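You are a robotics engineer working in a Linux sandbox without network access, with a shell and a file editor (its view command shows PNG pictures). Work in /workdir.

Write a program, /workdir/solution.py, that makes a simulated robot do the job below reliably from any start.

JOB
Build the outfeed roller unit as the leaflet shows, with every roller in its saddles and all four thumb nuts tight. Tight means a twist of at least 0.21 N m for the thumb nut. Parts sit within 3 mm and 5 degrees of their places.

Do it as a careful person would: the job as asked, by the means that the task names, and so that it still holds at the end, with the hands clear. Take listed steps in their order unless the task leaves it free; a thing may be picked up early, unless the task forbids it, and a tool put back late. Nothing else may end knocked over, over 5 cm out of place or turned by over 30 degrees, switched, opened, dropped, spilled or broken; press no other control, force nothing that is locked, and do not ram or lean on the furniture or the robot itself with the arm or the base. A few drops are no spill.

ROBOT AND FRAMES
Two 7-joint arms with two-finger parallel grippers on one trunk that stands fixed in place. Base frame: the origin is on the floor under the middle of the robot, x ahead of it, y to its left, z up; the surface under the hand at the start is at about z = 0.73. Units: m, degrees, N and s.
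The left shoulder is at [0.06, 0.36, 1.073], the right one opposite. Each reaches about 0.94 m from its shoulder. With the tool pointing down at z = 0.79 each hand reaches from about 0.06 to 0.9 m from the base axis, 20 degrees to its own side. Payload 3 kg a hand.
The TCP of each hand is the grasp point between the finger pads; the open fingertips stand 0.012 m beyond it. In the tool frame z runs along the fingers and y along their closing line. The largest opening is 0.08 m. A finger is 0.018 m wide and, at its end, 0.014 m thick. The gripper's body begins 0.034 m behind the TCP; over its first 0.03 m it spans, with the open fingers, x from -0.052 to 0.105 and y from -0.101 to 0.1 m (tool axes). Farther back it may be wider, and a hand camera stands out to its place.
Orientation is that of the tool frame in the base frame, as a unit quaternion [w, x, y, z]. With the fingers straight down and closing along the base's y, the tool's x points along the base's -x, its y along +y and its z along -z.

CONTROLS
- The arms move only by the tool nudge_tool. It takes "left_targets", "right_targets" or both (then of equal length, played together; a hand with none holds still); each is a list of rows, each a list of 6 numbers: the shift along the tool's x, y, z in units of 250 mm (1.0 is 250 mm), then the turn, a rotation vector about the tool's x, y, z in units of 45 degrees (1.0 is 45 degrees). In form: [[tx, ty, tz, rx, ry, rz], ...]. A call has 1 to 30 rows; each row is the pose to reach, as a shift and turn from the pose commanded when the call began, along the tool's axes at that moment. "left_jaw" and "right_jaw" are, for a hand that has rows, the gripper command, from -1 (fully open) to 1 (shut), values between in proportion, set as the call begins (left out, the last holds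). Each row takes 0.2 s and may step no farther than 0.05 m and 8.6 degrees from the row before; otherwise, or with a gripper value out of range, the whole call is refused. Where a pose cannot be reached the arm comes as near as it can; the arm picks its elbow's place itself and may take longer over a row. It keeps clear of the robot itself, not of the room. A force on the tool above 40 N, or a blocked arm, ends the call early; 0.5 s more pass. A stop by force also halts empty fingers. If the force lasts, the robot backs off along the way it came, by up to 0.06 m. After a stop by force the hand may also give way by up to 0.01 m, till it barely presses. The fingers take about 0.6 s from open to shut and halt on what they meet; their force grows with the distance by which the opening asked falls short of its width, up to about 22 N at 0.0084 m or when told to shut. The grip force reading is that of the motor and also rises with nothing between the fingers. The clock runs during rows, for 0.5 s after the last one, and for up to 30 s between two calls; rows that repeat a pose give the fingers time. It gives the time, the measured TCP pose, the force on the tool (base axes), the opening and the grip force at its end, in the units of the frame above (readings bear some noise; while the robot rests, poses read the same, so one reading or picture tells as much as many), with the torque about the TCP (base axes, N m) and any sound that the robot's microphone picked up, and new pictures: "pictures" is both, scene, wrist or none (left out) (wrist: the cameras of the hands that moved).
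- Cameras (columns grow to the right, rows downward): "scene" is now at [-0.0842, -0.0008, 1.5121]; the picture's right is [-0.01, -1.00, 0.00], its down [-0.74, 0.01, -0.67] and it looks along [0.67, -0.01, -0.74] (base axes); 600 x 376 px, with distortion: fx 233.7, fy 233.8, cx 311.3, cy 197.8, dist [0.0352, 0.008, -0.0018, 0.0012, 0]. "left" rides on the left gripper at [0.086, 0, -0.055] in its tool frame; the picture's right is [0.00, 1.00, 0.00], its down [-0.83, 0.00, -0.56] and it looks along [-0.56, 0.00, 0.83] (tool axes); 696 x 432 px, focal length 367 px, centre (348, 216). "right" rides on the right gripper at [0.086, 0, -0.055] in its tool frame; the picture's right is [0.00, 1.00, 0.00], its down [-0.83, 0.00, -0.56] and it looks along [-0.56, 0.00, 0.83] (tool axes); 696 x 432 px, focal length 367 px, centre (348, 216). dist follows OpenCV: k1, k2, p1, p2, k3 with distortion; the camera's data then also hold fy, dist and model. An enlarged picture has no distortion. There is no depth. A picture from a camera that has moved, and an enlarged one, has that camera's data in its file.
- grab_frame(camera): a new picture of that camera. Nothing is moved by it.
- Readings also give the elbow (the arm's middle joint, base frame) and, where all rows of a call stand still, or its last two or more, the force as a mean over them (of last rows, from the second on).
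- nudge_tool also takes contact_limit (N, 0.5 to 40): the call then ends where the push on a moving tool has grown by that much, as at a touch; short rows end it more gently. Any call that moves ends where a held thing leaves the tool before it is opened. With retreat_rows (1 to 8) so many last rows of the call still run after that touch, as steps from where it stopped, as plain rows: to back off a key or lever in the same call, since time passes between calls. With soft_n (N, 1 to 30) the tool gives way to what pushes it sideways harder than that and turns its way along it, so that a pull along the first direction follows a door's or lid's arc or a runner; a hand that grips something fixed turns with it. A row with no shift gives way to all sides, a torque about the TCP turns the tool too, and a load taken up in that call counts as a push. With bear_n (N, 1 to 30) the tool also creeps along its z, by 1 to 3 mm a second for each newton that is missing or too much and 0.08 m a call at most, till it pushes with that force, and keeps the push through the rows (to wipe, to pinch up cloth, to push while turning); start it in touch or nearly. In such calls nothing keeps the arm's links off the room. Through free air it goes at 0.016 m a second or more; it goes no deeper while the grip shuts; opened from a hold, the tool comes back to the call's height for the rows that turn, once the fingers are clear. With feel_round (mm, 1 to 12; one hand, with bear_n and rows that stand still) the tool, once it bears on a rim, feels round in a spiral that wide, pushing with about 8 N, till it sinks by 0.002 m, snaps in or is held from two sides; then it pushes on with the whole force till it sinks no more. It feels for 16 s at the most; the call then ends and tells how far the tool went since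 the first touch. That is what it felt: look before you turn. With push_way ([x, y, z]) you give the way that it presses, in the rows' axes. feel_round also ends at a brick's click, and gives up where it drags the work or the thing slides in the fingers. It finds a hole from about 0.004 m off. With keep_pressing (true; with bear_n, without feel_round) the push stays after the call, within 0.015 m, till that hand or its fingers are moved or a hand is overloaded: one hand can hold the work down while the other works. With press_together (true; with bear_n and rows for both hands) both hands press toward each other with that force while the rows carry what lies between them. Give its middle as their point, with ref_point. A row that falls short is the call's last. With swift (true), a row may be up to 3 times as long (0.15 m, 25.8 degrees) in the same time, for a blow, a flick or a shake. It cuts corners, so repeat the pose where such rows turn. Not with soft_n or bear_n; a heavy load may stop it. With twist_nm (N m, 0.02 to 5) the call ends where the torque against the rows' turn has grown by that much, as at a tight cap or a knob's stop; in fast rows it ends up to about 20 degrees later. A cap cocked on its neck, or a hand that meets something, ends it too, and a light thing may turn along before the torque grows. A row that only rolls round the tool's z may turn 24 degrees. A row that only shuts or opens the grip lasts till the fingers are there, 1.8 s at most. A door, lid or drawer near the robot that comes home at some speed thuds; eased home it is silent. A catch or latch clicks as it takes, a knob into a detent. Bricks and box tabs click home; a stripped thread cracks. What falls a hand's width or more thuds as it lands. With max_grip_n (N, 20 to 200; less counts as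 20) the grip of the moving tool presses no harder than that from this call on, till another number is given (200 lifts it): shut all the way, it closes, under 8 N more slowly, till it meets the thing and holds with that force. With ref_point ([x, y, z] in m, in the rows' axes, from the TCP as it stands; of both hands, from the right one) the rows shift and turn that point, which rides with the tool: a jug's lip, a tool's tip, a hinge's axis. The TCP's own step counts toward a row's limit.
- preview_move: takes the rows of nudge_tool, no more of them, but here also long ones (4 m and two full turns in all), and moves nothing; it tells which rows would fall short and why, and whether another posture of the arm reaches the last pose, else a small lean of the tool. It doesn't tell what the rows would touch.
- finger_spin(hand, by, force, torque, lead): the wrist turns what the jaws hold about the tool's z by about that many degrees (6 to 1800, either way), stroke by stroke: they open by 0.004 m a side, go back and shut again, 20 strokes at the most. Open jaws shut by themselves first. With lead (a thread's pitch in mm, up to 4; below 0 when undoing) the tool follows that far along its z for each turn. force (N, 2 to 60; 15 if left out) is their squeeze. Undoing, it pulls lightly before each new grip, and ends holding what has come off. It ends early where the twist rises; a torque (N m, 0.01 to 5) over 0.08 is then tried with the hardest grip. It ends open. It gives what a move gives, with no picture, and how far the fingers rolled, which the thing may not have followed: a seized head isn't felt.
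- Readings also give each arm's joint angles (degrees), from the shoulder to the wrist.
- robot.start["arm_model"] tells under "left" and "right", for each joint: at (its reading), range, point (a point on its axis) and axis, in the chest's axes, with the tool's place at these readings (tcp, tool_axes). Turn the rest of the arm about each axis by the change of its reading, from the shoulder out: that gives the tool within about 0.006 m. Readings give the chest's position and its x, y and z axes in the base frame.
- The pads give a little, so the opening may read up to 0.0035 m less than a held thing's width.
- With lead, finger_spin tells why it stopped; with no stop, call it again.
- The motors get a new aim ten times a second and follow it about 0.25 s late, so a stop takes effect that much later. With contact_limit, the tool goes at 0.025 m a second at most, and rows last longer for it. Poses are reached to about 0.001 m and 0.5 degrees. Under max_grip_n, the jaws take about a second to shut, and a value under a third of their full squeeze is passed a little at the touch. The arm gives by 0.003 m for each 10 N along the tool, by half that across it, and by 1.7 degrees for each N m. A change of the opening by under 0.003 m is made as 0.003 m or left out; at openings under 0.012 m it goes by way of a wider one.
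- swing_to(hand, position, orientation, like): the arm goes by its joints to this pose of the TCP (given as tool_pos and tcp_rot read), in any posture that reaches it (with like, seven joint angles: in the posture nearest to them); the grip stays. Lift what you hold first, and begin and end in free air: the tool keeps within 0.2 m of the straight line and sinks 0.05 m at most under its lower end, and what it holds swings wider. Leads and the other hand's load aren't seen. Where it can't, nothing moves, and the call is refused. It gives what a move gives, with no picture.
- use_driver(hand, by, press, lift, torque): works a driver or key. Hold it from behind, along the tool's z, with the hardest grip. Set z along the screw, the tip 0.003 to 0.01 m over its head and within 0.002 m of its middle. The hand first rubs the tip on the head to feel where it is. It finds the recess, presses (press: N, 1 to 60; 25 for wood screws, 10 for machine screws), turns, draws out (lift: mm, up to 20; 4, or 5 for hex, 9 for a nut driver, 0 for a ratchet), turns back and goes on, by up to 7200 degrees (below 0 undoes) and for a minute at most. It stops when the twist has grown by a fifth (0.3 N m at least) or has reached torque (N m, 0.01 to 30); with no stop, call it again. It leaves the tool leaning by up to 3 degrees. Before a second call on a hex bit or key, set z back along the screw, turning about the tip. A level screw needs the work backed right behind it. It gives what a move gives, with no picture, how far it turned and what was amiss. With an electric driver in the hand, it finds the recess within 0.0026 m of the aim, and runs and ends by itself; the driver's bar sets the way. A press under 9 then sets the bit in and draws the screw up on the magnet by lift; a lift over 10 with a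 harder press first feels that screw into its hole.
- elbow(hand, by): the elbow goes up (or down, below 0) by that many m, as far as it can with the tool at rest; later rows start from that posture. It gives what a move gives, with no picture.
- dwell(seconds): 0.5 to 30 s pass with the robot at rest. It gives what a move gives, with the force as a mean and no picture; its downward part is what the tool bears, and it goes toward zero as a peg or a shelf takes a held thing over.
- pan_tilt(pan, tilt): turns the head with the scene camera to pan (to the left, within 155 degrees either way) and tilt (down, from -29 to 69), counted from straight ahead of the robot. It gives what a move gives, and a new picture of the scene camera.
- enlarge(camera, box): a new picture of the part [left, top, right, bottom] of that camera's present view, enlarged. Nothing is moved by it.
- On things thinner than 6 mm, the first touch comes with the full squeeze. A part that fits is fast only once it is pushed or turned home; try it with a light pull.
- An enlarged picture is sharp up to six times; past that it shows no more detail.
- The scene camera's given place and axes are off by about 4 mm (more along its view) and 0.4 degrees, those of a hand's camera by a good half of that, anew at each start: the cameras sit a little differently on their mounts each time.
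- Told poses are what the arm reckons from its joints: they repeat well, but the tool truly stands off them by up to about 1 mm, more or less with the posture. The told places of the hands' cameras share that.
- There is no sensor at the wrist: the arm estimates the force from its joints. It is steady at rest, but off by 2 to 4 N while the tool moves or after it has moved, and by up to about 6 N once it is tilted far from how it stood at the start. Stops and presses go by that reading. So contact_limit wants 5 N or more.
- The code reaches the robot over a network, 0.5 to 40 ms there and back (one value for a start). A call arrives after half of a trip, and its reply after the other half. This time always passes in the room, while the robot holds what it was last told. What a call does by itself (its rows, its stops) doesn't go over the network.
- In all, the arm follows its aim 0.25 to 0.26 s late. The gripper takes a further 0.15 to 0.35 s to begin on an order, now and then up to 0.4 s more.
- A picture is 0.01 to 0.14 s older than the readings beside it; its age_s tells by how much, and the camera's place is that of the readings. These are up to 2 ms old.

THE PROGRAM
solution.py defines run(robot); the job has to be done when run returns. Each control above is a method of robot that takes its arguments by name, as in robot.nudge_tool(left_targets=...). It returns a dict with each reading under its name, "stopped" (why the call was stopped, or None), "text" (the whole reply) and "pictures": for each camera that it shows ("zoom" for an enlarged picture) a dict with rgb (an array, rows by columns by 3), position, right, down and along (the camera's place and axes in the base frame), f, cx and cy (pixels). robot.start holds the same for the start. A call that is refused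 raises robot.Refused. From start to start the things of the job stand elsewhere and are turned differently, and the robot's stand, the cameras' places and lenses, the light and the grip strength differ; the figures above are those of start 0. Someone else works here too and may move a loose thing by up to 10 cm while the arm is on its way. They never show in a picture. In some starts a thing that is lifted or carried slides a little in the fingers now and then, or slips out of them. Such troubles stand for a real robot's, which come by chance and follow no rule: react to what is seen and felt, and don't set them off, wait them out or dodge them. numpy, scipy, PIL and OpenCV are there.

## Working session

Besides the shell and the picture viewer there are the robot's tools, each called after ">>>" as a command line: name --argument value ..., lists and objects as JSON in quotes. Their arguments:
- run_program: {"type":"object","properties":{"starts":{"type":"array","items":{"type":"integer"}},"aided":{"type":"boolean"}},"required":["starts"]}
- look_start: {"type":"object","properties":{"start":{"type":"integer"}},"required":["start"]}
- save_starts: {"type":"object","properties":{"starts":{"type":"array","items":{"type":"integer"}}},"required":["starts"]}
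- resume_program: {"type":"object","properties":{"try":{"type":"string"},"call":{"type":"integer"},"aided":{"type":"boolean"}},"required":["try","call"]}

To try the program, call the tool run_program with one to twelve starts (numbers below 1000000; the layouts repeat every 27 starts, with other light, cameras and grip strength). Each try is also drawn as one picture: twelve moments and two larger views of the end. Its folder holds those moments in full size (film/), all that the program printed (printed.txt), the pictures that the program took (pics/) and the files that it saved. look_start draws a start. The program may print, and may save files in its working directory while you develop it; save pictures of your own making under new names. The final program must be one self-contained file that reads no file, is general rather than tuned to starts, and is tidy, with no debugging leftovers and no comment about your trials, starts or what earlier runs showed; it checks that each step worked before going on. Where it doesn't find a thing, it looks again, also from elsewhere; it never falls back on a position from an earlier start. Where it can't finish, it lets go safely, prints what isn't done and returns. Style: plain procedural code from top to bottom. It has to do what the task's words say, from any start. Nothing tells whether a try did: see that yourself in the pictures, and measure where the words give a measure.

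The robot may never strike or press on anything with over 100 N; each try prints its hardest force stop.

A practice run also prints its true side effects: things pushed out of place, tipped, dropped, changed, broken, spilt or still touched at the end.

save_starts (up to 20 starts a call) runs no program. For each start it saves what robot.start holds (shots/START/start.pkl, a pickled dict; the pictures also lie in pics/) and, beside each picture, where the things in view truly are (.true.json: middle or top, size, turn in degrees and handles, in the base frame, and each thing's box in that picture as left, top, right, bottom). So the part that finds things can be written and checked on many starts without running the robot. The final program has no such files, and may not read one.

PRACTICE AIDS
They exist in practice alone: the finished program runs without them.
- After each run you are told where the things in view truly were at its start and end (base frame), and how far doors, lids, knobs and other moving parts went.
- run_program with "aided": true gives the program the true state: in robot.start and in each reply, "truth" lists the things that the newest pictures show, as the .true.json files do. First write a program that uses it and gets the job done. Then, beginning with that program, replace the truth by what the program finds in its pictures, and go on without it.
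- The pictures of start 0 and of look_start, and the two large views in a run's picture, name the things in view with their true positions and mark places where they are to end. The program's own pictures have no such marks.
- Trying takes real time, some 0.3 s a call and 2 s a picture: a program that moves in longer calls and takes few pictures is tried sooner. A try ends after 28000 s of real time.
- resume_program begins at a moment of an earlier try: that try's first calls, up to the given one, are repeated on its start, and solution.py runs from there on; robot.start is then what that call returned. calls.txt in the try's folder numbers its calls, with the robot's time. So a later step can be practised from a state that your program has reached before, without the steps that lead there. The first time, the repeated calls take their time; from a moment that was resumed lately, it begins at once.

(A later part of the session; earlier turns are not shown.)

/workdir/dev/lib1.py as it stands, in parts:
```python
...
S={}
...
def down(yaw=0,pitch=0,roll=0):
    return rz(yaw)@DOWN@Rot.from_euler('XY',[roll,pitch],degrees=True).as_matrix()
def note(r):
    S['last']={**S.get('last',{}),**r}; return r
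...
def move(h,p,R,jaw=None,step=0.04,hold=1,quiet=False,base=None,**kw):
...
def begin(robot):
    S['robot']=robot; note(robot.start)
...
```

View /workdir/start0/pics/000_scene.png

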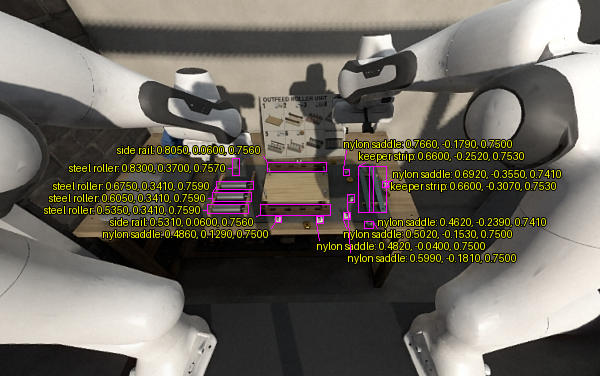

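```bash
cd /workdir; cat dev/bundle.py dev/meas1.py dev/meas2.py dev/meas3.py dev/meas4.py dev/meas5.py; ls runs/003_start0/pics runs/004_start0/pics | tr '\n' ' '; cat shots/0/pics/*scene*.true.json 2>/dev/null | head -c 3000; ls shots/0 shots/0/pics
```

```text
import sys; sys.path.insert(0,'/workdir/dev')
from vis import *
g=load('a_geometry','b_shapes','d_edges'); globals().update(g)
from scipy.spatial import cKDTree
CAMPOSE=frame((.086,0,-.055),np.array([[0,1,0],[-.8272,0,-.5619],[-.5619,0,.8272]]).T)
def toolpose(x):
    q=x['rot']; return frame(x['pos'],Rotation.from_quat([q[1],q[2],q[3],q[0]]).as_matrix())
def fmasks(T,w):
    out=[]
    for s in(-1,1):
        a=grid((-12,12),s*(w*500+np.array([-3,17])),(-9,15))*MM
        b=np.r_[grid((-13,13),s*(w*500+np.array([4,18])),(-5,)),grid((-14,14),s*(w*500+np.array([12,30])),(-25,-40))]*MM
        out+=[apply(T,a),apply(T,b)]
    return out
def exp6(v): return frame(v[:3],Rotation.from_rotvec(v[3:]).as_matrix())
def bundle(builders,params,objs,obs,cams,reaches,fixed=(),camsig=(3e-3,.006),objsig={},verbose=True):
    # objs: {key:(builder name,pose)}; obs: [(x,camkey,[objkeys])]
    pn=[(b,k) for b in params for k in params[b] if (b,k) not in fixed]
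    ok=list(objs); ck=list(cams); N=len(pn)+6*len(ok)+6*len(ck)
    start={k:objs[k][1].copy() for k in objs}
    for reach in reaches:
        reach*=MM
        M={b:builders[b](**params[b]) for b in params}
        M2={(b,k):builders[b](**{**params[b],k:params[b][k]+1e-3}) for b,k in pn}
        Js=[];rs=[];ws=[]
        for x,c,keys in obs:
            v=make_view(x['pic'],exp6(cams[c]),fmasks(toolpose(x),x['w']) if x.get('mask',True) else ())
            for key in keys:
                b,pose=objs[key]
                if x.get('rel'): pose=x['rel'](key)@pose
                P,n,r,s=match_edges(v,M[b],pose,reach,[Record(model=M[objs[k][0]],pose=objs[k][1]) for k in keys if k!=key] if not x.get('rel') else ())
                if len(P)<3: continue
                allP=visible_edges(M[b],pose[None],v.eye)[0][0]; idx=cKDTree(allP).query(P)[1]
                J=np.zeros((len(P),N))
                for j,(bb,k) in enumerate(pn):
                    if bb==b:
                        Q=visible_edges(M2[bb,k],pose[None],v.eye)[0][0]
                        if len(Q)==len(allP): J[:,j]=np.sum(n*(Q[idx]-P),1)/1e-6
                o=len(pn)+6*ok.index(key); Rr=x['rel'](key)[:3,:3] if x.get('rel') else np.eye(3)
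                J[:,o:o+6]=np.c_[n@Rr,np.cross(P-pose[:3,3],n)@Rr]
                o=len(pn)+6*len(ok)+6*ck.index(c); R=v.pose[:3,:3]
                J[:,o:o+6]=-np.c_[n@R,np.cross(P-v.eye,n)@R]
                Js.append(J.astype(np.float32));rs.append(r);ws.append(s)
        J=np.concatenate(Js).astype(float);r=np.concatenate(rs);s=np.concatenate(ws)
        st=np.r_[np.full(len(pn),1/3e-3**2)]; dr=np.zeros(len(pn))
        for k in ok:
            st=np.r_[st,1/np.array(objsig.get(objs[k][0],[.01]*3+[.05]*3))**2]
            dr=np.r_[dr,objs[k][1][:3,3]-start[k][:3,3],Rotation.from_matrix(objs[k][1][:3,:3]@start[k][:3,:3].T).as_rotvec()]
        for c in ck: st=np.r_[st,[1/camsig[0]**2]*3,[1/camsig[1]**2]*3]; dr=np.r_[dr,cams[c]]
        d=np.zeros(N)
        for tol in np.array([1,.6,.4,.35])*reach:
            w=s**2/(1+((r+J@d)/tol)**2)**2/(1e-3)**2
            d=-np.linalg.solve(J.T*w@J+np.diag(st),J.T@(w*r)+st*dr)
        for j,(b,k) in enumerate(pn): params[b][k]+=d[j]*1e3
        for j,k in enumerate(ok):
            e=d[len(pn)+6*j:][:6]; b,p=objs[k]; objs[k]=(b,frame(p[:3,3]+e[:3],Rotation.from_rotvec(e[3:]).as_matrix()@p[:3,:3]))
        for j,c in enumerate(ck): cams[c]=cams[c]+d[len(pn)+6*len(ok)+6*j:][:6]
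        if verbose: print('reach',reach,'n',len(r),'med',np.median(np.abs(r))*1e3)
    for b in params: print(b,{k:round(float(v),2) for k,v in params[b].items()})
import sys; sys.path.insert(0,'/workdir/dev')
from vis import *
g=load('a_geometry','b_shapes','d_edges'); globals().update(g)
def base(L=296,W=180,H=18,sx=128,sy=72,top=55,tip=6,d=8):
    e=prism([(L/2,-H),(L/2,0)],W); s=[block((-L/2,L/2),(-W/2,W/2),(-H,0))]
    for x in(-sx,sx):
        for y in(-sy,sy):
            s.append(rod((x,y,0),(x,y,top-2),d)); e+=ring((x,y,top),Z,tip,10)
    return shape('base',s,e,8)
def rail(L=288,W=26,mid=22,end=110,pl=25,pw=17,p1=30,p2=90,hx=128,hd=10):
    e=prism([(L/2,-17),(L/2,17),(end,17),(end,mid-17)],W)
    for x in(-p2,-p1,p1,p2): e+=rectangle(x,mid-17,pl,pw)
    for x in(-hx,hx): e+=ring((x,0,17),Z,hd,10)+ring((x,0,-17),Z,hd,10)
    return shape('rail',[block((-L/2,L/2),(-W/2,W/2),(-17,mid-17)),block((end,L/2),(-W/2,W/2),(-17,17)),block((-end,-L/2),(-W/2,W/2),(-17,17))],e,6)
if __name__=='__main__':
    d=pickle.load(open('/workdir/runs/006_start0/data.pkl','rb')); xb,yb=d['xb'],d['yb']
    ims=[]
    for x in d['D']:
        if x['tag']=='cal' and x['hand']=='right':
            v=make_view(x['pic'])
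            ims.append(draw(g,v,[(base(),frame((xb,yb,.757),turn(Z,90))),(rail(),frame((xb-.137,yb,.756),turn(Z,90))),(rail(),frame((xb+.137,yb,.756),turn(Z,90)))]))
    sheet('/workdir/v/a.png',ims,2)
import sys; sys.path.insert(0,'/workdir/dev')
from bundle import *
from meas1 import base,rail
params={'base':dict(L=296.1,W=176.1,H=16.1,sx=128,sy=72,top=53,tip=6,d=8),'rail':dict(L=288.1,W=26,mid=23,end=110,pl=25,pw=17,p1=30.5,p2=91,hx=128,hd=10)}
objs={};obs=[];cams={}
for s in (0,1,6,8,10,11):
    d=pickle.load(open(f'/workdir/runs/006_start{s}/data.pkl','rb')); xb,yb=d['xb'],d['yb']
    objs[s,'b']=('base',frame((xb,yb,.755),turn(Z,90))); objs[s,'n']=('rail',frame((xb-.137,yb,.756),turn(Z,90))); objs[s,'f']=('rail',frame((xb+.137,yb,.756),turn(Z,90)))
    for x in d['D']:
        if x['tag'] in('cal','survey'):
            cams[s,x['hand']]=np.zeros(6); obs.append((x,(s,x['hand']),[(s,'b'),(s,'n'),(s,'f')]))
    del d
o0={k:v[1].copy() for k,v in objs.items()}
bundle({'base':base,'rail':rail},params,objs,obs,cams,(4,3,2,1.5,1,1))
for k in objs: print(k,np.round((objs[k][1][:3,3]-o0[k][:3,3])*1e3,2),np.round(Rotation.from_matrix(objs[k][1][:3,:3]@o0[k][:3,:3].T).as_rotvec(degrees=True),2))
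for c in cams: print(c,np.round(cams[c][:3]*1e3,2),np.round(np.degrees(cams[c][3:]),2))
pickle.dump(cams,open('/workdir/dev/cams.pkl','wb'))
ims=[]
for x,c,keys in obs[14:20]:
    ims.append(draw(g,make_view(x['pic'],exp6(cams[c])),[({'base':base,'rail':rail}[objs[k][0]](**params[objs[k][0]]),objs[k][1]) for k in keys]))
sheet('/workdir/v/a.png',ims,2)
import sys; sys.path.insert(0,'/workdir/dev')
from bundle import *
cams=pickle.load(open('/workdir/dev/cams.pkl','rb'))
def finger(a=8.75,t=12,b=-6.4,th=9,th2=14.3,g0=0,c=3):
    e=[]
    for s in(-1,1):
        y0,y1,y2=s*(40+g0),s*(40+th),s*(40+th2)
        e+=[((a,y0,b),(a,y1,b)),((a,y1,b),(a,y1,t-c)),((a,y0,t-c),(a,y2,t-c)),((a,y0,b),(-a,y0,b)),((-a,y0,b),(-a,y1,b)),((a,y2,b),(a,y2,t-c)),((a,y0,b),(a,y0,t-c)),((a-c,y0,t),(a-c,y2,t))]
    return shape('f',[],e,1.5) if 0 else shape('f',[block((0,1),(0,1),(50,51))],e,1.5)
if __name__=='__main__':
  ims=[]
  for s in (0,10):
    d=pickle.load(open(f'/workdir/runs/006_start{s}/data.pkl','rb'))
    L=[x for x in d['D'] if x['tag']=='fingz' and x['hand']=='right']
    for x in L[:3]:
        v=make_view(x['pic'],exp6(cams[s,'right']))
        told=make_view(x['pic']).pose
        print(np.round(inverse(toolpose(x))@told,4)[:3].ravel(),x['w'])
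        T=told@inverse(CAMPOSE)
        ims.append(draw(g,v,[(finger(g0=(x['w']-.08)*500,th=9+(x['w']-.08)*500,th2=14.3+(x['w']-.08)*500),T)]))
  sheet('/workdir/v/a.png',[ims[i] for i in (0,1,3,4,2,5)],2)
import sys; sys.path.insert(0,'/workdir/dev')
from bundle import *
import bundle as B
from meas1 import base,rail
B.CAMPOSE[:]=frame((.0857,0,-.0545),Rotation.from_matrix(np.array([[0,1,0],[-.8271,0,-.5621],[-.5621,0,.8271]]).T).as_matrix())
def finger(side,tip=11.5,b=-6.4,a2=-8.75,y3=0,y4=0,y5=9,y6=8,a7=8.75,y8=0):
    s=side
    e=[((6.5,s*1,tip),(6.5,s*8,tip)),((a2,s*.5,b),(a2,s*7.5,b)),((-8.75,s*y3,-6),(-8.75,s*y3,0)),((-8.75,s*y3,5),(-8.75,s*y3,8)),
       ((5,s*y4,11.9),(2,s*y4,11.9)),((-2,s*y4,11.9),(-5,s*y4,11.9)),((8.75,s*y5,-5.5),(8.75,s*y5,7)),((7,s*y6,-6.4),(-7,s*y6,-6.4)),((a7,s*.5,b),(a7,s*7.5,b))]
    return shape('f',[block((0,1),(0,1),(50,51))],e,1.01)
builders={'base':base,'rail':rail,'fl':lambda **k:finger(-1,**k),'fr':lambda **k:finger(1,**k)}
fp=dict(tip=11.0,b=-6.4,a2=-8.75,y3=0,y4=0,y5=9,y6=8,a7=8.75)
params={'base':dict(L=296,W=179.9,H=16.3,sx=128,sy=74,top=51.3,tip=6,d=7.6),'rail':dict(L=287.5,W=25.8,mid=21.5,end=112.3,pl=25.04,pw=17,p1=31,p2=93.1,hx=128,hd=8.8),'fl':dict(fp),'fr':dict(fp)}
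objs={'fl':('fl',np.eye(4)),'fr':('fr',np.eye(4))};obs=[];cams={};fobs=[]
for s in (0,1,2,5,6,8,10,11):
    d=pickle.load(open(f'/workdir/runs/006_start{s}/data.pkl','rb')); xb,yb=d['xb'],d['yb']
    for h in('left','right'):
        objs[s,h,'b']=('base',frame((xb,yb,.756),turn(Z,90))); objs[s,h,'f']=('rail',frame((xb+.137,yb,.756),turn(Z,90)))
        if s!=5: objs[s,h,'n']=('rail',frame((xb-.137,yb,.756),turn(Z,90)))
    for x in d['D']:
        h=x['hand']
        if x['tag'] in('cal',):
            cams[s,h]=np.zeros(6); obs.append((x,(s,h),[k for k in objs if k[:2]==(s,h)]))
        if x['tag']=='fingz':
            T=make_view(x['pic']).pose@inverse(B.CAMPOSE); w=.08 if x['w']>.07 else x['w']
            x['rel']=lambda key,T=T,w=w: T@frame((0,w/2*(-1 if key=='fl' else 1),0)); x['mask']=False
            fobs.append((x,(s,h),['fl','fr']))
    del d
o0={k:v[1].copy() for k,v in objs.items()}
sig={'fl':[1e-6]*6,'fr':[1e-6]*6}
allp=[(b,k) for b in params for k in params[b]]
bundle(builders,params,objs,fobs,cams,(3,2,1.5,1,.6,.4),fixed=allp,objsig=sig,verbose=False)
bundle(builders,params,objs,fobs,cams,(.8,.6,.4,.3),fixed=[p for p in allp if p[0] in('base','rail') or p[1] in('b',) or p==('fl','a7')],objsig=sig)
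bundle(builders,params,objs,obs,cams,(3,2,1.5),fixed=allp,objsig=sig,camsig=(1e-6,1e-6),verbose=False) if 0 else 0
for c in cams: print(c,np.round(cams[c][:3]*1e3,2),np.round(np.degrees(cams[c][3:]),2))
print('mean',np.mean(list(cams.values()),0)*1e3)
c0={k:v.copy() for k,v in cams.items()}
params['base'].update(W=180);params['rail'].update(p2=93,L=287.6);bundle(builders,params,objs,obs+fobs*2,cams,(2,1.5,1,.7,.5,.5,.4),objsig=sig,fixed=[('base','sx'),('base','sy'),('base','L'),('base','W'),('rail','hx'),('rail','p1'),('rail','p2')])
for k in objs:
    if k[-1]=='b':print(k,np.round((objs[k][1][:3,3]-o0[k][:3,3])*1e3,2),np.round(Rotation.from_matrix(objs[k][1][:3,:3]@o0[k][:3,:3].T).as_rotvec(degrees=True),2))
for c in cams: print(c,np.round(cams[c][:3]*1e3,2),np.round(np.degrees(cams[c][3:]),2),'  diff',np.round((cams[c]-c0[c])[:3]*1e3,2),np.round(np.degrees((cams[c]-c0[c])[3:]),2))
print('mean',np.mean(list(cams.values()),0)*1e3)
pickle.dump(cams,open('/workdir/dev/cams.pkl','wb'))
ims=[]
for x,c,keys in [fobs[i] for i in(5,6,7,65,66,67)]:
    ims.append(draw(g,make_view(x['pic'],exp6(cams[c])),[(builders[k](**params[k]),x['rel'](k)) for k in keys]))
sheet('/workdir/v/a.png',ims,2)
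import sys; sys.path.insert(0,'/workdir/dev')
from bundle import *
import bundle as B
cams=pickle.load(open('/workdir/dev/cams.pkl','rb')); cams={k:v for k,v in cams.items() if k[0]==0}
def saddle(L=24,W=16,H=22,slot=11,floor=9):
    e=prism([(L/2,-H/2),(L/2,H/2),(slot/2,H/2),(slot/2,floor-11)],W)
    return shape('s',[block((-12,12),(-8,8),(-11,floor-11)),block((slot/2,12),(-8,8),(-11,11)),block((-slot/2,-12),(-8,8),(-11,11))],e,2.3)
def nut(D=29.5,top=7.5,under=-3.5,cd=16,bore=8,face=28):
    e=ring((0,0,top),Z,face,24)+ring((0,0,top),Z,bore,10)+ring((0,0,under),Z,D,24)+ring((0,0,-7.5),Z,cd,14)
    return shape('n',[rod((0,0,under+.5),(0,0,top-.5),D),rod((0,0,-7.5),(0,0,under),cd)],e,3.1)
def keeper(L=288,W=22,H=8,hx=128,hd=10):
    e=prism([(L/2,-H/2),(L/2,H/2)],W)
    for x in(-hx,hx): e+=ring((x,0,H/2),Z,hd,10)
    return shape('k',[block((-144,144),(-11,11),(-4,4))],e,6.1)
def roller(D=35,b=60,ad=10,L=82):
    e=[]
    for s in(-1,1): e+=ring((s*b,0,0),X,D,24)+ring((s*L,0,0),X,ad,10)
    return shape('r',[rod((-b,0,0),(b,0,0),D),rod((b,0,0),(L,0,0),ad),rod((-L,0,0),(-b,0,0),ad)],e,5.1)
builders=dict(s=saddle,n=nut,k=keeper,r=roller)
params=dict(s=dict(L=23.7,W=15.7,H=21.7,slot=11,floor=9),n=dict(D=29.5,top=7.5,under=-3.5,cd=16,bore=8,face=28),k=dict(L=288,W=22,H=8,hx=128,hd=10),r=dict(D=35,b=60,ad=10,L=82))
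objs={}
for i,(c,yaw) in enumerate([((.502,-.153,.75),-85),((.482,-.04,.75),102),((.599,-.181,.75),25),((.766,-.179,.75),81),((.462,-.239,.741),62)]): objs['s',i]=('s',frame(c,turn(Z,yaw)))
objs['n',0]=('n',frame((.461,.01,.7375))); objs['n',1]=('n',frame((.712,-.192,.7465)))
objs['k',0]=('k',frame((.66,-.252,.753))); objs['k',1]=('k',frame((.66,-.307,.753)))
for i in range(3): objs['r',i]=('r',frame((.535+.07*i,.341,.759),turn(Z,90)))
obs=[]
def add(path,h,w=.08):
    p=loadpic(path); T=make_view(p).pose@inverse(B.CAMPOSE); q=Rotation.from_matrix(T[:3,:3]).as_quat()
    obs.append((dict(pic=p,pos=T[:3,3],rot=[q[3],*q[:3]],w=w),(0,h),[k for k in objs if (k[0]=='r')==(h=='left')]))
for n in '002_right 004_right 007_right 008_zoom 009_right 010_zoom 011_right 014_right 015_zoom 016_right 017_zoom'.split(): add('/workdir/runs/003_start0/pics/'+n,'right')
for n in '028_right 030_zoom 031_right 032_zoom'.split(): add('/workdir/runs/004_start0/pics/'+n,'right',.024)
add('/workdir/runs/003_start0/pics/021_left','left');add('/workdir/runs/003_start0/pics/000_left','left')
d=pickle.load(open(f'/workdir/runs/006_start0/data.pkl','rb'))
for x in d['D']:
    if x['tag'] in('survey','cal'): obs.append((x,(0,x['hand']),[k for k in objs if (k[0]=='r')==(x['hand']=='left')]))
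c0={k:v.copy() for k,v in cams.items()}
import bundle
for x,c,k in obs:
    p=x['pic']; P=make_view(p,exp6(c0[c])).pose; x['pic']={**p,'position':P[:3,3],'right':P[:3,0],'down':P[:3,1],'along':P[:3,2]}
cams={k:np.zeros(6) for k in cams}
B.bundle(builders,params,objs,obs,cams,(2.5,2,1.5,1,.8,.6,.6),camsig=(1e-4,1e-4),objsig={'n':[.003,.003,.001,.01,.01,1e-4]},fixed=[('n','top')])
for k in objs: print(k,np.round(objs[k][1][:3,3]*1e3,1))
ims=[]
for x,c,keys in [obs[i] for i in(3,8,10,12,14,15)]:
    ims.append(draw(g,make_view(x['pic'],exp6(cams[c])),[(builders[k[0]](**params[k[0]]),objs[k][1]) for k in keys]))
sheet('/workdir/v/a.png',ims,2)
runs/003_start0/pics: 000_left.json 000_left.png 000_right.json 000_right.png 000_scene.json 000_scene.png 002_right.json 002_right.png 003_zoom.json 003_zoom.png 004_right.json 004_right.png 006_zoom.json 006_zoom.png 007_right.json 007_right.png 008_zoom.json 008_zoom.png 009_right.json 009_right.png 010_zoom.json 010_zoom.png 011_right.json 011_right.png 013_zoom.json 013_zoom.png 014_right.json 014_right.png 015_zoom.json 015_zoom.png 016_right.json 016_right.png 017_zoom.json 017_zoom.png 018_scene.json 018_scene.png 019_zoom.json 019_zoom.png 021_left.json 021_left.png  runs/004_start0/pics: 000_left.json 000_left.png 000_right.json 000_right.png 000_scene.json 000_scene.png 002_right.json 002_right.png 003_zoom.json 003_zoom.png 004_zoom.json 004_zoom.png 005_zoom.json 005_zoom.png 006_zoom.json 006_zoom.png 010_left.json 010_left.png 011_zoom.json 011_zoom.png 014_left.json 014_left.png 015_zoom.json 015_zoom.png 018_left.json 018_left.png 019_zoom.json 019_zoom.png 021_zoom.json 021_zoom.png 022_zoom.json 022_zoom.png 025_zoom.json 025_zoom.png 026_zoom.json 026_zoom.png 028_right.json 028_right.png 030_zoom.json 030_zoom.png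 031_right.json 031_right.png 032_zoom.json 032_zoom.png 033_right.json 033_right.png 034_zoom.json 034_zoom.png 035_right.json 035_right.png 037_zoom.json 037_zoom.png {"time_s": 0.0, "things": [{"name": "side rail", "centre": [0.531, 0.06, 0.756], "size": [0.288, 0.026, 0.034], "yaw": -90.0, "tilt": 0, "foot_top_z": [0.739, 0.773], "box": [260, 204, 330, 215]}, {"name": "keeper strip", "centre": [0.66, -0.252, 0.753], "size": [0.288, 0.022, 0.008], "yaw": 0.0, "tilt": 0, "foot_top_z": [0.749, 0.757], "box": [358, 166, 373, 212]}, {"name": "side rail", "centre": [0.805, 0.06, 0.756], "size": [0.288, 0.026, 0.034], "yaw": -90.0, "tilt": 0, "foot_top_z": [0.739, 0.773], "box": [267, 162, 326, 171]}, {"name": "keeper strip", "centre": [0.66, -0.307, 0.753], "size": [0.288, 0.022, 0.008], "yaw": 0.0, "tilt": 0, "foot_top_z": [0.749, 0.757], "box": [369, 166, 386, 212]}, {"name": "nylon saddle", "centre": [0.462, -0.239, 0.741], "size": [0.024, 0.016, 0.022], "yaw": 62.0, "tilt": 0, "foot_top_z": [0.73, 0.752], "box": [364, 221, 373, 228]}, {"name": "nylon saddle", "centre": [0.502, -0.153, 0.75], "size": [0.024, 0.016, 0.022], "yaw": -85.0, "tilt": 0, "foot_top_z": [0.739, 0.761], "box": [343, 212, 350, 219]}, {"name": "nylon saddle", "centre": [0.486, 0.129, 0.75], "size": [0.024, 0.016, 0.022], "yaw": 84.0, "tilt": 0, "foot_top_z": [0.739, 0.761], "box": [275, 216, 281, 222]}, {"name": "nylon saddle", "centre": [0.692, -0.355, 0.741], "size": [0.024, 0.016, 0.022], "yaw": -169.0, "tilt": 0, "foot_top_z": [0.73, 0.752], "box": [382, 181, 388, 187]}, {"name": "nylon saddle", "centre": [0.482, -0.04, 0.75], "size": [0.024, 0.016, 0.022], "yaw": 102.0, "tilt": 0, "foot_top_z": [0.739, 0.761], "box": [316, 216, 323, 223]}, {"name": "nylon saddle", "centre": [0.854, 0.052, 0.741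], "size": [0.024, 0.016, 0.022], "yaw": 93.0, "tilt": 0, "foot_top_z": [0.73, 0.752]}, {"name": "nylon saddle", "centre": [0.766, -0.179, 0.75], "size": [0.024, 0.016, 0.022], "yaw": 81.0, "tilt": 0, "foot_top_z": [0.739, 0.761], "box": [343, 169, 349, 175]}, {"name": "nylon saddle", "centre": [0.599, -0.181, 0.75], "size": [0.024, 0.016, 0.022], "yaw": 25.0, "tilt": 0, "foot_top_z": [0.739, 0.761], "box": [347, 194, 354, 202]}, {"name": "steel roller", "centre": [0.535, 0.341, 0.759], "size": [0.035, 0.164, 0.035], "yaw": 0.0, "tilt": 0, "foot_top_z": [0.742, 0.777], "box": [207, 204, 248, 213]}, {"name": "steel roller", "centre": [0.605, 0.341, 0.759], "size": [0.035, 0.164, 0.035], "yaw": 0.0, "tilt": 0, "foot_top_z": [0.742, 0.777], "box": [212, 192, 251, 201]}, {"name": "steel roller", "centre": [0.675, 0.341, 0.759], "size": [0.035, 0.164, 0.035], "yaw": 0.0, "tilt": 0, "foot_top_z": [0.742, 0.777], "box": [216, 181, 253, 189]}, {"name": "steel roller", "centre": [0.83, 0.37, 0.757], "size": [0.035, 0.164, 0.035], "yaw": -77.0, "tilt": 0, "foot_top_z": [0.739, 0.774], "box": [232, 158, 239, 175]}]}shots/0:
pics
start.pkl

shots/0/pics:
000_left.json
000_left.png
000_left.true.json
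000_right.json
000_right.png
000_right.true.json
000_scene.json
000_scene.png
000_scene.true.json
```

```bash
cd /workdir; cat > dev/exp1.py <<'EOF'

def tr(r,name):
    for t in r.get('truth',[]) or []:
        if name in t['name']: print('   ',t['name'],t['centre'],t['yaw'],t.get('tilt'))
def jaw(w): return float(np.clip(1-2*w/.08,-1,1))
def grip(h,j,**kw):
    r=note(S['robot'].nudge_tool(**{h+'_targets':[[0]*6],h+'_jaw':j},**kw)); print('grip',r[h+'_grip_width'],r[h+'_finger_force'],r['t'],r['stopped']); return r
def run(robot):
    begin(robot)
    xb,yb=.668,.06
    move('left',(.35,.5,1.05),down(0))
    h='right'
    for x0,x1 in((.531,xb-.074),(.805,xb+.074)):
        R=down(90)
        move(h,(x0,yb,.86),R,jaw(.05))
        r=move(h,(x0,yb,.755),R,pictures='wrist')
        r=grip(h,1,pictures='wrist'); print(r['text'])
        r=move(h,(x0,yb,.85),R,pictures='wrist'); 
        r=note(robot.dwell(seconds=.5)); print(r[h+'_contact_force'],r[h+'_moment'])
        r=move(h,(x1,yb,.85),R,pictures='both'); tr(r,'rail')
        r=move(h,(x1,yb,.83),R,pictures='wrist')
        r=move(h,(x1,yb,.768),R,contact_limit=8,pictures='both'); print(r['text']); tr(r,'rail')
        r=grip(h,jaw(.05))
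        r=move(h,(x1,yb,.87),R,pictures='both'); tr(r,'rail')
    for (x,y,z,yaw),(x1,y1) in (((.502,-.153,.75,-85),(xb-.074,yb-.031)),((.482,-.04,.75,102),(xb+.074,yb-.031)),((.599,-.181,.75,25),(xb-.074,yb-.093))):
        yaw=yaw%180
        move(h,(x,y,.87),down(yaw),jaw(.04))
        move(h,(x,y,z+.011),down(yaw),pictures='wrist')
        grip(h,1,pictures='wrist')
        move(h,(x,y,.86),down(yaw))
        move(h,(x1,y1,.86),down(90))
        r=move(h,(x1,y1,.805),down(90),pictures='wrist')
        r=move(h,(x1,y1,.775),down(90),contact_limit=6,pictures='wrist'); print(r['text']); tr(r,'saddle')
        r=note(robot.dwell(seconds=.5)); print(r[h+'_contact_force'],r[h+'_moment'])
        grip(h,jaw(.03))
        r=move(h,(x1,y1,.87),down(90),pictures='both'); tr(r,'saddle')
EOF
cat dev/lib1.py dev/exp1.py > solution.py
```

```text
(no output)
```

>>> run_program --starts '[0]' --aided true

```text
start 0: the program ran to its end; ended at 75 s after 51 calls; force stops 1, the hardest at 40 N; side effects: none; picture: runs/007_start0/film.png
truly, at the start (base frame, m): side rail middle [0.531, 0.06, 0.756], turned -90.0 degrees; keeper strip middle [0.66, -0.252, 0.753], turned 0.0 degrees; side rail middle [0.805, 0.06, 0.756], turned -90.0 degrees; keeper strip middle [0.66, -0.307, 0.753], turned 0.0 degrees; nylon saddle middle [0.462, -0.239, 0.741], turned 62.0 degrees; nylon saddle middle [0.502, -0.153, 0.75], turned -85.0 degrees; nylon saddle middle [0.486, 0.129, 0.75], turned 84.0 degrees; nylon saddle middle [0.692, -0.355, 0.741], turned -169.0 degrees; nylon saddle middle [0.482, -0.04, 0.75], turned 102.0 degrees; nylon saddle middle [0.854, 0.052, 0.741], turned 93.0 degrees; nylon saddle middle [0.766, -0.179, 0.75], turned 81.0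 degrees; nylon saddle middle [0.599, -0.181, 0.75], turned 25.0 degrees; steel roller middle [0.535, 0.341, 0.759], turned 0.0 degrees; steel roller middle [0.605, 0.341, 0.759], turned 0.0 degrees; steel roller middle [0.675, 0.341, 0.759], turned 0.0 degrees; steel roller middle [0.83, 0.37, 0.757], turned -77.0 degrees
truly, at the end (base frame, m): side rail middle [0.594, 0.06, 0.774], turned -90.0 degrees; keeper strip middle [0.66, -0.252, 0.753], turned 0.0 degrees; side rail middle [0.805, 0.06, 0.756], turned -90.0 degrees; keeper strip middle [0.66, -0.307, 0.753], turned 0.0 degrees; nylon saddle middle [0.462, -0.239, 0.741], turned 62.0 degrees; nylon saddle middle [0.595, 0.03, 0.78], turned -90.0 degrees; nylon saddle middle [0.486, 0.129, 0.75], turned 84.0 degrees; nylon saddle middle [0.692, -0.355, 0.741], turned -169.0 degrees; nylon saddle middle [0.501, -0.117, 0.75], turned 101.0 degrees; nylon saddle middle [0.766, -0.179, 0.75], turned 81.0 degrees; nylon saddle middle [0.594, -0.033, 0.78], turned 90.0 degrees; steel roller middle [0.535, 0.341, 0.759], turned 0.0 degrees; steel roller middle [0.605, 0.341, 0.759], turned 0.0 degrees; steel roller middle [0.675, 0.341, 0.759], turned 0.0 degrees; steel roller middle [0.83, 0.37, 0.757], turned -77.0 degrees; thumb nut middle [0.461, 0.01, 0.737], turned -169.0 degrees
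[-0.8 -0.5 -0.7] deg [-0.09 -0.14  0.07] None t 66.5 [1.1, 22.7, 17.0, 123.6, -11.7, 35.0, 1.4] [-2.4, -2.5, -1.4] 0.0157
move right err mm [1.1 0.1 0.1] deg [ 0.    0.16 -0.16] None t 69.1 [2.7, 34.0, 30.5, 109.2, -24.3, 43.4, -42.8] [-1.0, 0.3, -0.5] 0.0157
move right err mm [-0.1 -0.2 -0.4] deg [0.   0.16 0.  ] None t 70.2 [5.3, 40.0, 27.0, 108.3, -28.0, 38.4, -40.8] [-1.6, -1.6, -1.5] 0.0157
move right err mm [ 0.3 -0.1 15.8] deg [0. 0. 0.] stopped in row 1 (right hand): the force on the tool changed by as much as was asked; the commanded pose now lies on the row's line, as far along as the tool got t 71.7 [6.1, 41.6, 26.1, 107.7, -28.8, 37.3, -40.3] [-1.3, -1.6, 1.6] 0.0157
t: 71.7
left_tool_pos: [0.3496, 0.5001, 1.05]
left_tcp_rot: [0.0, -0.001, 1.0, -0.001]
left_contact_force: [-0.4, 0.0, 0.4]
left_moment: [0.0, 0.13, 0.13]
left_grip_width: 0.08
left_finger_force: 0.0
left_joint angles: [-11.1, -41.8, -14.2, 158.7, -10.5, 62.6, -16.8]
left_elbow: [-0.092, 0.351, 1.3621]
right_tool_pos: [0.5943, -0.0331, 0.7908]
right_tcp_rot: [0.0, 0.707, -0.707, 0.0]
right_contact_force: [-1.3, -1.6, 1.6]
right_moment: [-0.03, -0.21, 0.02]
right_grip_width: 0.0157
right_finger_force: 22.1
right_joint angles: [6.1, 41.6, 26.1, 107.7, -28.8, 37.3, -40.3]
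right_elbow: [0.32, -0.296, 1.26]
right joints allow a turn about the tool's z of: [210.0, -190.0]
chest position: [-0.0001, 0.0, 1.073]
chest axes: [[1.0, 0.0, 0.0], [0.0, 1.0, 0.0], [0.0, 0.0, 1.0]]
head pan, tilt: [-0.6, 47.9]
stops so far: 1, the hardest at 40 N
stopped in row 1 (right hand): the force on the tool changed by as much as was asked; the commanded pose now lies on the row's line, as far along as the tool got
    nylon saddle [0.462, -0.239, 0.741] 62.0 0
    nylon saddle [0.594, 0.03, 0.78] -90.0 0
    nylon saddle [0.486, 0.129, 0.75] 84.0 0
    nylon saddle [0.501, -0.117, 0.75] 101.0 0
    nylon saddle [0.766, -0.179, 0.75] 81.0 0
    nylon saddle [0.594, -0.033, 0.78] 90.0 0
[-1.6, -1.7, 1.4] [-0.04, -0.2, 0.03]
grip 0.0298 0.0 73.8 None
move right err mm [-1.   0.4  0.1] deg [-0.08 -0.41  0.  ] None t 74.9 [2.8, 32.5, 30.6, 109.9, -23.7, 43.6, -43.2] [-0.3, -0.8, -0.4] 0.0298
    nylon saddle [0.462, -0.239, 0.741] 62.0 0
    nylon saddle [0.595, 0.03, 0.78] -90.0 0
    nylon saddle [0.486, 0.129, 0.75] 84.0 0
    nylon saddle [0.692, -0.355, 0.741] -169.0 0
    nylon saddle [0.501, -0.117, 0.75] 101.0 0
    nylon saddle [0.766, -0.179, 0.75] 81.0 0
    nylon saddle [0.594, -0.033, 0.78] 90.0 0
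```

```bash
cd /workdir; grep -v "^left_\|^chest\|^head\|nylon saddle \[" runs/007_start0/printed.txt | cut -c1-260 | head -150; ls runs/007_start0/pics/*.png | xargs -n1 basename | tr '\n' ' '
```

```text
move left err mm [-0.5  0.3 -0.1] deg [-0.11  0.    0.11] None t 2.5 [-11.1, -41.8, -14.2, 158.7, -10.5, 62.6, -16.8] [-0.4, 0.4, -0.2] 0.08
move right err mm [-0.4 -0.1 -0.3] deg [-0.16  0.32 -0.16] None t 5.6 [22.1, 32.3, 20.8, 108.6, -16.3, 42.3, -37.8] [-1.6, -1.2, -0.7] 0.0499
move right err mm [0.5 0.3 0.5] deg [-0.16 -0.32  0.32] None t 6.9 [25.6, 44.4, 16.2, 105.6, -21.5, 32.8, -34.7] [-1.8, -0.3, -0.4] 0.0499
grip 0.0258 21.7 8.4 None
t: 8.4
right_tool_pos: [0.5316, 0.0601, 0.7555]
right_tcp_rot: [-0.001, 0.709, -0.705, 0.003]
right_contact_force: [-0.4, -0.9, 0.8]
right_mean force: [-1.27, -0.68, 0.23]
right_moment: [-0.1, 0.01, -0.02]
right_grip_width: 0.0258
right_finger_force: 21.7
right_joint angles: [25.6, 44.4, 16.1, 105.7, -21.6, 32.8, -34.7]
right_elbow: [0.301, -0.2191, 1.243]
right joints allow a turn about the tool's z of: [200.0, -190.0]
move right err mm [-0.1 -0.7  0.9] deg [ 0.24  0.08 -0.32] None t 9.8 [22.0, 33.2, 20.7, 108.8, -16.8, 41.0, -37.3] [-2.7, -1.1, -2.4] 0.0258
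[-2.6, -1.2, -2.4] [0.09, -0.36, -0.16]
move right err mm [-0.2  0.3 -0.5] deg [-0.   -0.16  0.32] None t 11.9 [21.4, 40.4, 19.4, 96.1, -17.3, 46.5, -41.9] [-1.7, -0.6, -2.4] 0.0258
    side rail [0.594, 0.06, 0.85] -90.0 0
    side rail [0.805, 0.06, 0.756] -90.0 0
move right err mm [-0.3  0.5  0.2] deg [-0.   -0.16 -0.16] None t 12.8 [21.9, 42.4, 18.7, 95.8, -17.9, 44.7, -41.0] [-1.8, -3.1, -1.2] 0.0258
move right err mm [-0.   0.1  5.4] deg [ 0.    0.49 -0.16] stopped in row 3 (right hand): the force on the tool changed by as much as was asked; the commanded pose now lies on the row's line, as far along as the tool got t 16.0 [23.0, 48.8, 17.1, 93.6, -19.4, 
t: 16.0
right_tool_pos: [0.594, 0.0601, 0.7734]
right_tcp_rot: [-0.003, -0.706, 0.708, 0.003]
right_contact_force: [-1.7, -2.8, 0.3]
right_moment: [0.24, -0.3, 0.14]
right_grip_width: 0.0258
right_finger_force: 21.7
right_joint angles: [23.0, 48.8, 17.1, 93.6, -19.4, 40.9, -40.5]
right_elbow: [0.317, -0.224, 1.2221]
right joints allow a turn about the tool's z of: [200.0, -190.0]
stopped in row 3 (right hand): the force on the tool changed by as much as was asked; the commanded pose now lies on the row's line, as far along as the tool got
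    side rail [0.594, 0.06, 0.774] -90.0 0
    side rail [0.805, 0.06, 0.756] -90.0 0
grip 0.0498 0.0 17.2 None
move right err mm [-0.  -0.2  0.4] deg [ 0.08  0.24 -0.16] None t 18.5 [20.7, 38.4, 20.2, 96.0, -16.3, 48.6, -42.1] [-0.8, -0.3, -1.2] 0.0498
    side rail [0.594, 0.06, 0.774] -90.0 0
    side rail [0.805, 0.06, 0.756] -90.0 0
move right err mm [-55.4   0.4   2.4] deg [ 0.08 -0.08  0.  ] None t 20.2 [27.6, 77.6, 15.4, 24.0, -15.3, 79.0, -56.1] [-2.0, -2.6, -1.5] 0.0498
move right err mm [-54.5  -0.5 105.7] deg [-0.   -0.16  0.  ] None t 20.9 [27.4, 76.4, 14.5, 26.6, -14.6, 77.7, -56.0] [-1.4, -1.0, 1.2] 0.0498
grip 0.0 16.9 22.4 None
t: 22.4
right_tool_pos: [0.7503, 0.0598, 0.8598]
right_tcp_rot: [0.002, -0.707, 0.707, -0.002]
right_contact_force: [-3.4, -2.0, 0.0]
right_mean force: [-2.86, -1.68, 0.21]
right_moment: [0.16, -0.46, 0.06]
right_grip_width: 0.0
right_finger_force: 16.9
right_joint angles: [27.4, 76.4, 14.5, 26.6, -14.6, 77.5, -56.0]
right_elbow: [0.3403, -0.192, 1.0699]
right joints allow a turn about the tool's z of: [180.0, -150.0]
move right err mm [-54.4  -1.3   9.9] deg [-0.   -0.16  0.  ] None t 23.2 [27.3, 76.4, 14.6, 26.7, -14.6, 77.6, -56.0] [-2.6, -2.1, -1.0] 0.0
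[-2.6, -2.1, -1.0] [0.19, -0.3, 0.01]
move right err mm [ 0.3  0.6 -0.1] deg [-0.   -0.32  0.  ] None t 25.1 [22.0, 70.3, 23.4, 41.6, -23.5, 71.0, -51.7] [-3.3, -1.4, -1.1] 0.0
    side rail [0.594, 0.06, 0.774] -90.0 0
    side rail [0.805, 0.06, 0.756] -90.0 0
move right err mm [ 0.  -0.9 -0.1] deg [0.   0.16 0.  ] None t 26.0 [22.4, 72.8, 23.1, 39.8, -23.3, 70.6, -52.2] [-1.9, -1.9, -1.7] 0.0
move right err mm [-0.9  0.3  0.6] deg [0.08 0.08 0.  ] None t 29.4 [25.6, 83.7, 21.3, 27.6, -22.4, 70.7, -54.1] [-1.9, -2.3, 0.7] 0.0
t: 29.4
right_tool_pos: [0.7411, 0.0603, 0.7686]
right_tcp_rot: [0.0, -0.707, 0.707, 0.001]
right_contact_force: [-1.9, -2.3, 0.7]
right_moment: [0.36, -0.25, 0.06]
right_grip_width: 0.0
right_finger_force: 17.4
right_joint angles: [25.6, 83.7, 21.3, 27.6, -22.4, 70.7, -54.1]
right_elbow: [0.338, -0.193, 1.031]
right joints allow a turn about the tool's z of: [180.0, -150.0]
    side rail [0.594, 0.06, 0.774] -90.0 0
    side rail [0.805, 0.06, 0.756] -90.0 0
grip 0.0358 0.1 30.5 stopped in row 1 (right hand): the force on the tool passed its limit at 40 N (the readings are from after the stop); the commanded pose is now the measured one
move right err mm [0.2 0.  0.5] deg [-0.   -0.16 -0.16] None t 31.8 [21.8, 68.7, 24.1, 41.5, -23.5, 72.9, -51.7] [-3.5, -1.8, -1.0] 0.0224
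    side rail [0.594, 0.06, 0.774] -90.0 0
    side rail [0.805, 0.06, 0.756] -90.0 0
move right err mm [-0.1 -0.1 -1. ] deg [ 0.    0.   -0.06] None t 34.4 [-11.1, 12.8, 34.7, 139.6, -14.3, 30.5, -59.7] [-3.1, -2.4, -1.4] 0.0403
move right err mm [-0.3 -0.5  0.9] deg [-0.16 -0.01 -0.06] None t 35.8 [-0.4, 29.7, 20.5, 135.7, -32.4, 19.1, -46.4] [-1.2, -0.6, -0.3] 0.0403
grip 0.0157 22.4 36.9 None
move right err mm [ 0.3  0.2 -0.8] deg [0.4  0.1  0.11] None t 38.2 [-11.1, 14.6, 34.3, 139.5, -16.2, 29.1, -58.6] [-1.9, -1.2, -1.6] 0.0157
move right err mm [-0.4  0.6 -0.2] deg [-0.32 -0.16  0.32] None t 40.1 [9.9, 39.0, 29.6, 100.6, -25.5, 47.4, -38.6] [-2.1, -3.0, -1.3] 0.0157
move right err mm [-0.4 -0.7  0.5] deg [ 0.24 -0.08 -0.32] None t 41.3 [11.6, 44.5, 26.8, 100.0, -28.0, 42.1, -36.9] [-1.6, -1.3, -0.1] 0.0157
move right err mm [ 0.2  0.4 16.4] deg [ 0.24 -0.08 -0.32] stopped in row 1 (right hand): the force on the tool changed by as much as was asked; the commanded pose now lies on the row's line, as far along as the tool got t 42.7 [12.3, 46.2, 26.0, 99.1, -28.5, 
t: 42.7
right_tool_pos: [0.5942, 0.0294, 0.7914]
right_tcp_rot: [0.002, -0.705, 0.709, 0.001]
right_contact_force: [-2.6, -1.4, -0.3]
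right_moment: [0.16, -0.36, -0.09]
right_grip_width: 0.0157
right_finger_force: 22.0
right_joint angles: [12.3, 46.2, 26.0, 99.1, -28.5, 41.2, -36.5]
right_elbow: [0.325, -0.2649, 1.2379]
right joints allow a turn about the tool's z of: [200.0, -190.0]
stops so far: 1, the hardest at 40 N
stopped in row 1 (right hand): the force on the tool changed by as much as was asked; the commanded pose now lies on the row's line, as far along as the tool got
[-2.7, -1.3, 0.0] [0.16, -0.37, -0.09]
grip 0.0298 0.1 44.9 None
move right err mm [ 0.2  0.  -0.1] deg [-0.08  0.24  0.32] None t 46.0 [9.6, 38.0, 29.9, 100.5, -24.2, 48.3, -39.6] [-0.9, -0.6, 0.1] 0.0298
move right err mm [ 0.3 -0.6  0. ] deg [-0.02  0.16 -0.39] None t 47.5 [-1.1, 19.8, 37.1, 130.9, -20.8, 35.1, -50.0] [-2.2, -0.3, -1.2] 0.0397
move right err mm [0.2 0.3 0. ] deg [-0.14 -0.18  0.18] None t 48.9 [8.8, 34.8, 24.5, 127.1, -35.4, 24.6, -40.1] [-2.0, -1.3, -0.1] 0.0397
grip 0.0 17.2 50.2 None
move right err mm [-0.2  0.1  0. ] deg [0.   0.   0.18] None t 51.5 [-0.2, 21.2, 36.1, 130.8, -22.4, 33.9, -49.4] [-3.0, -0.2, -1.5] 0.0
move right err mm [-0.2 -0.6 -0.2] deg [0.08 0.08 0.08] None t 53.7 [16.7, 62.8, 24.3, 54.9, -23.4, 66.4, -51.9] [-2.4, -1.5, 0.1] 0.0
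move right err mm [0.3 0.5 0.1] deg [ 0.08 -0.08  0.08] None t 54.8 [17.7, 68.2, 23.0, 52.7, -24.0, 62.8, -52.0] [-1.1, -1.7, -0.1] 0.0
move right err mm [0.2 0.1 0.4] deg [ 0.08 -0.08  0.16] None t 56.7 [18.4, 71.7, 22.3, 50.6, -24.2, 61.3, -52.2] [-2.8, -0.9, -1.0] 0.0
t: 56.7
right_tool_pos: [0.7422, 0.0291, 0.7754]
right_tcp_rot: [-0.001, 0.708, -0.706, 0.0]
right_contact_force: [-2.8, -0.9, -1.0]
right_moment: [0.12, -0.53, 0.0]
right_grip_width: 0.0
right_finger_force: 17.3
right_joint angles: [18.4, 71.7, 22.3, 50.6, -24.2, 61.3, -52.2]
right_elbow: [0.3568, -0.2279, 1.1]
right joints allow a turn about the tool's z of: [180.0, -160.0]
stops so far: 1, the hardest at 40 N
[-2.7, -0.8, -1.1] [0.11, -0.52, 0.0]
grip 0.0301 0.1 58.9 None
move right err mm [-0.2  0.2  0. ] deg [-0.4  -0.24  0.08] None t 60.2 [17.4, 61.9, 23.4, 54.6, -22.8, 67.3, -52.0] [-2.0, -1.1, -0.7] 0.0301
move right err mm [ 0.9 -0.2 -0.1] deg [ 0.37  0.43 -0.04] None t 62.7 [-0.1, 21.9, 18.2, 123.0, -10.4, 36.8, 0.3] [-2.7, -0.2, 0.2] 0.04
move right err mm [-0.1 -0.1  0.3] deg [-0.09 -0.14  0.07] None t 64.0 [4.7, 35.8, 12.2, 120.7, -17.5, 25.0, 5.4] [-3.8, -1.6, 0.0] 0.04
grip 0.0157 22.5 65.2 None
move right err mm [-0.8 -0.5 -0.7] deg [-0.09 -0.14  0.07] None t 66.5 [1.1, 22.7, 17.0, 123.6, -11.7, 35.0, 1.4] [-2.4, -2.5, -1.4] 0.0157
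move right err mm [1.1 0.1 0.1] deg [ 0.    0.16 -0.16] None t 69.1 [2.7, 34.0, 30.5, 109.2, -24.3, 43.4, -42.8] [-1.0, 0.3, -0.5] 0.0157
move right err mm [-0.1 -0.2 -0.4] deg [0.   0.16 0.  ] None t 70.2 [5.3, 40.0, 27.0, 108.3, -28.0, 38.4, -40.8] [-1.6, -1.6, -1.5] 0.0157
move right err mm [ 0.3 -0.1 15.8] deg [0. 0. 0.] stopped in row 1 (right hand): the force on the tool changed by as much as was asked; the commanded pose now lies on the row's line, as far along as the tool got t 71.7 [6.1, 41.6, 26.1, 107.7, -28.8, 37.3, -40
t: 71.7
right_tool_pos: [0.5943, -0.0331, 0.7908]
right_tcp_rot: [0.0, 0.707, -0.707, 0.0]
right_contact_force: [-1.3, -1.6, 1.6]
right_moment: [-0.03, -0.21, 0.02]
right_grip_width: 0.0157
right_finger_force: 22.1
right_joint angles: [6.1, 41.6, 26.1, 107.7, -28.8, 37.3, -40.3]
right_elbow: [0.32, -0.296, 1.26]
right joints allow a turn about the tool's z of: [210.0, -190.0]
stops so far: 1, the hardest at 40 N
stopped in row 1 (right hand): the force on the tool changed by as much as was asked; the commanded pose now lies on the row's line, as far along as the tool got
[-1.6, -1.7, 1.4] [-0.04, -0.2, 0.03]
grip 0.0298 0.0 73.8 None
move right err mm [-1.   0.4  0.1] deg [-0.08 -0.41  0.  ] None t 74.9 [2.8, 32.5, 30.6, 109.9, -23.7, 43.6, -43.2] [-0.3, -0.8, -0.4] 0.0298
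000_left.png 000_right.png 000_scene.png 004_right.png 005_right.png 006_right.png 009_right.png 009_scene.png 010_right.png 011_right.png 011_scene.png 013_right.png 013_scene.png 015_right.png 016_right.png 017_right.png 020_right.png 020_scene.png 021_right.png 022_right.png 022_scene.png 024_right.png 024_scene.png 026_right.png 027_right.png 031_right.png 032_right.png 036_right.png 036_scene.png 038_right.png 039_right.png 043_right.png 044_right.png 048_right.png 048_scene.png 050_right.png 051_right.png 055_right.png 056_right.png 060_right.png 060_scene.png 
```

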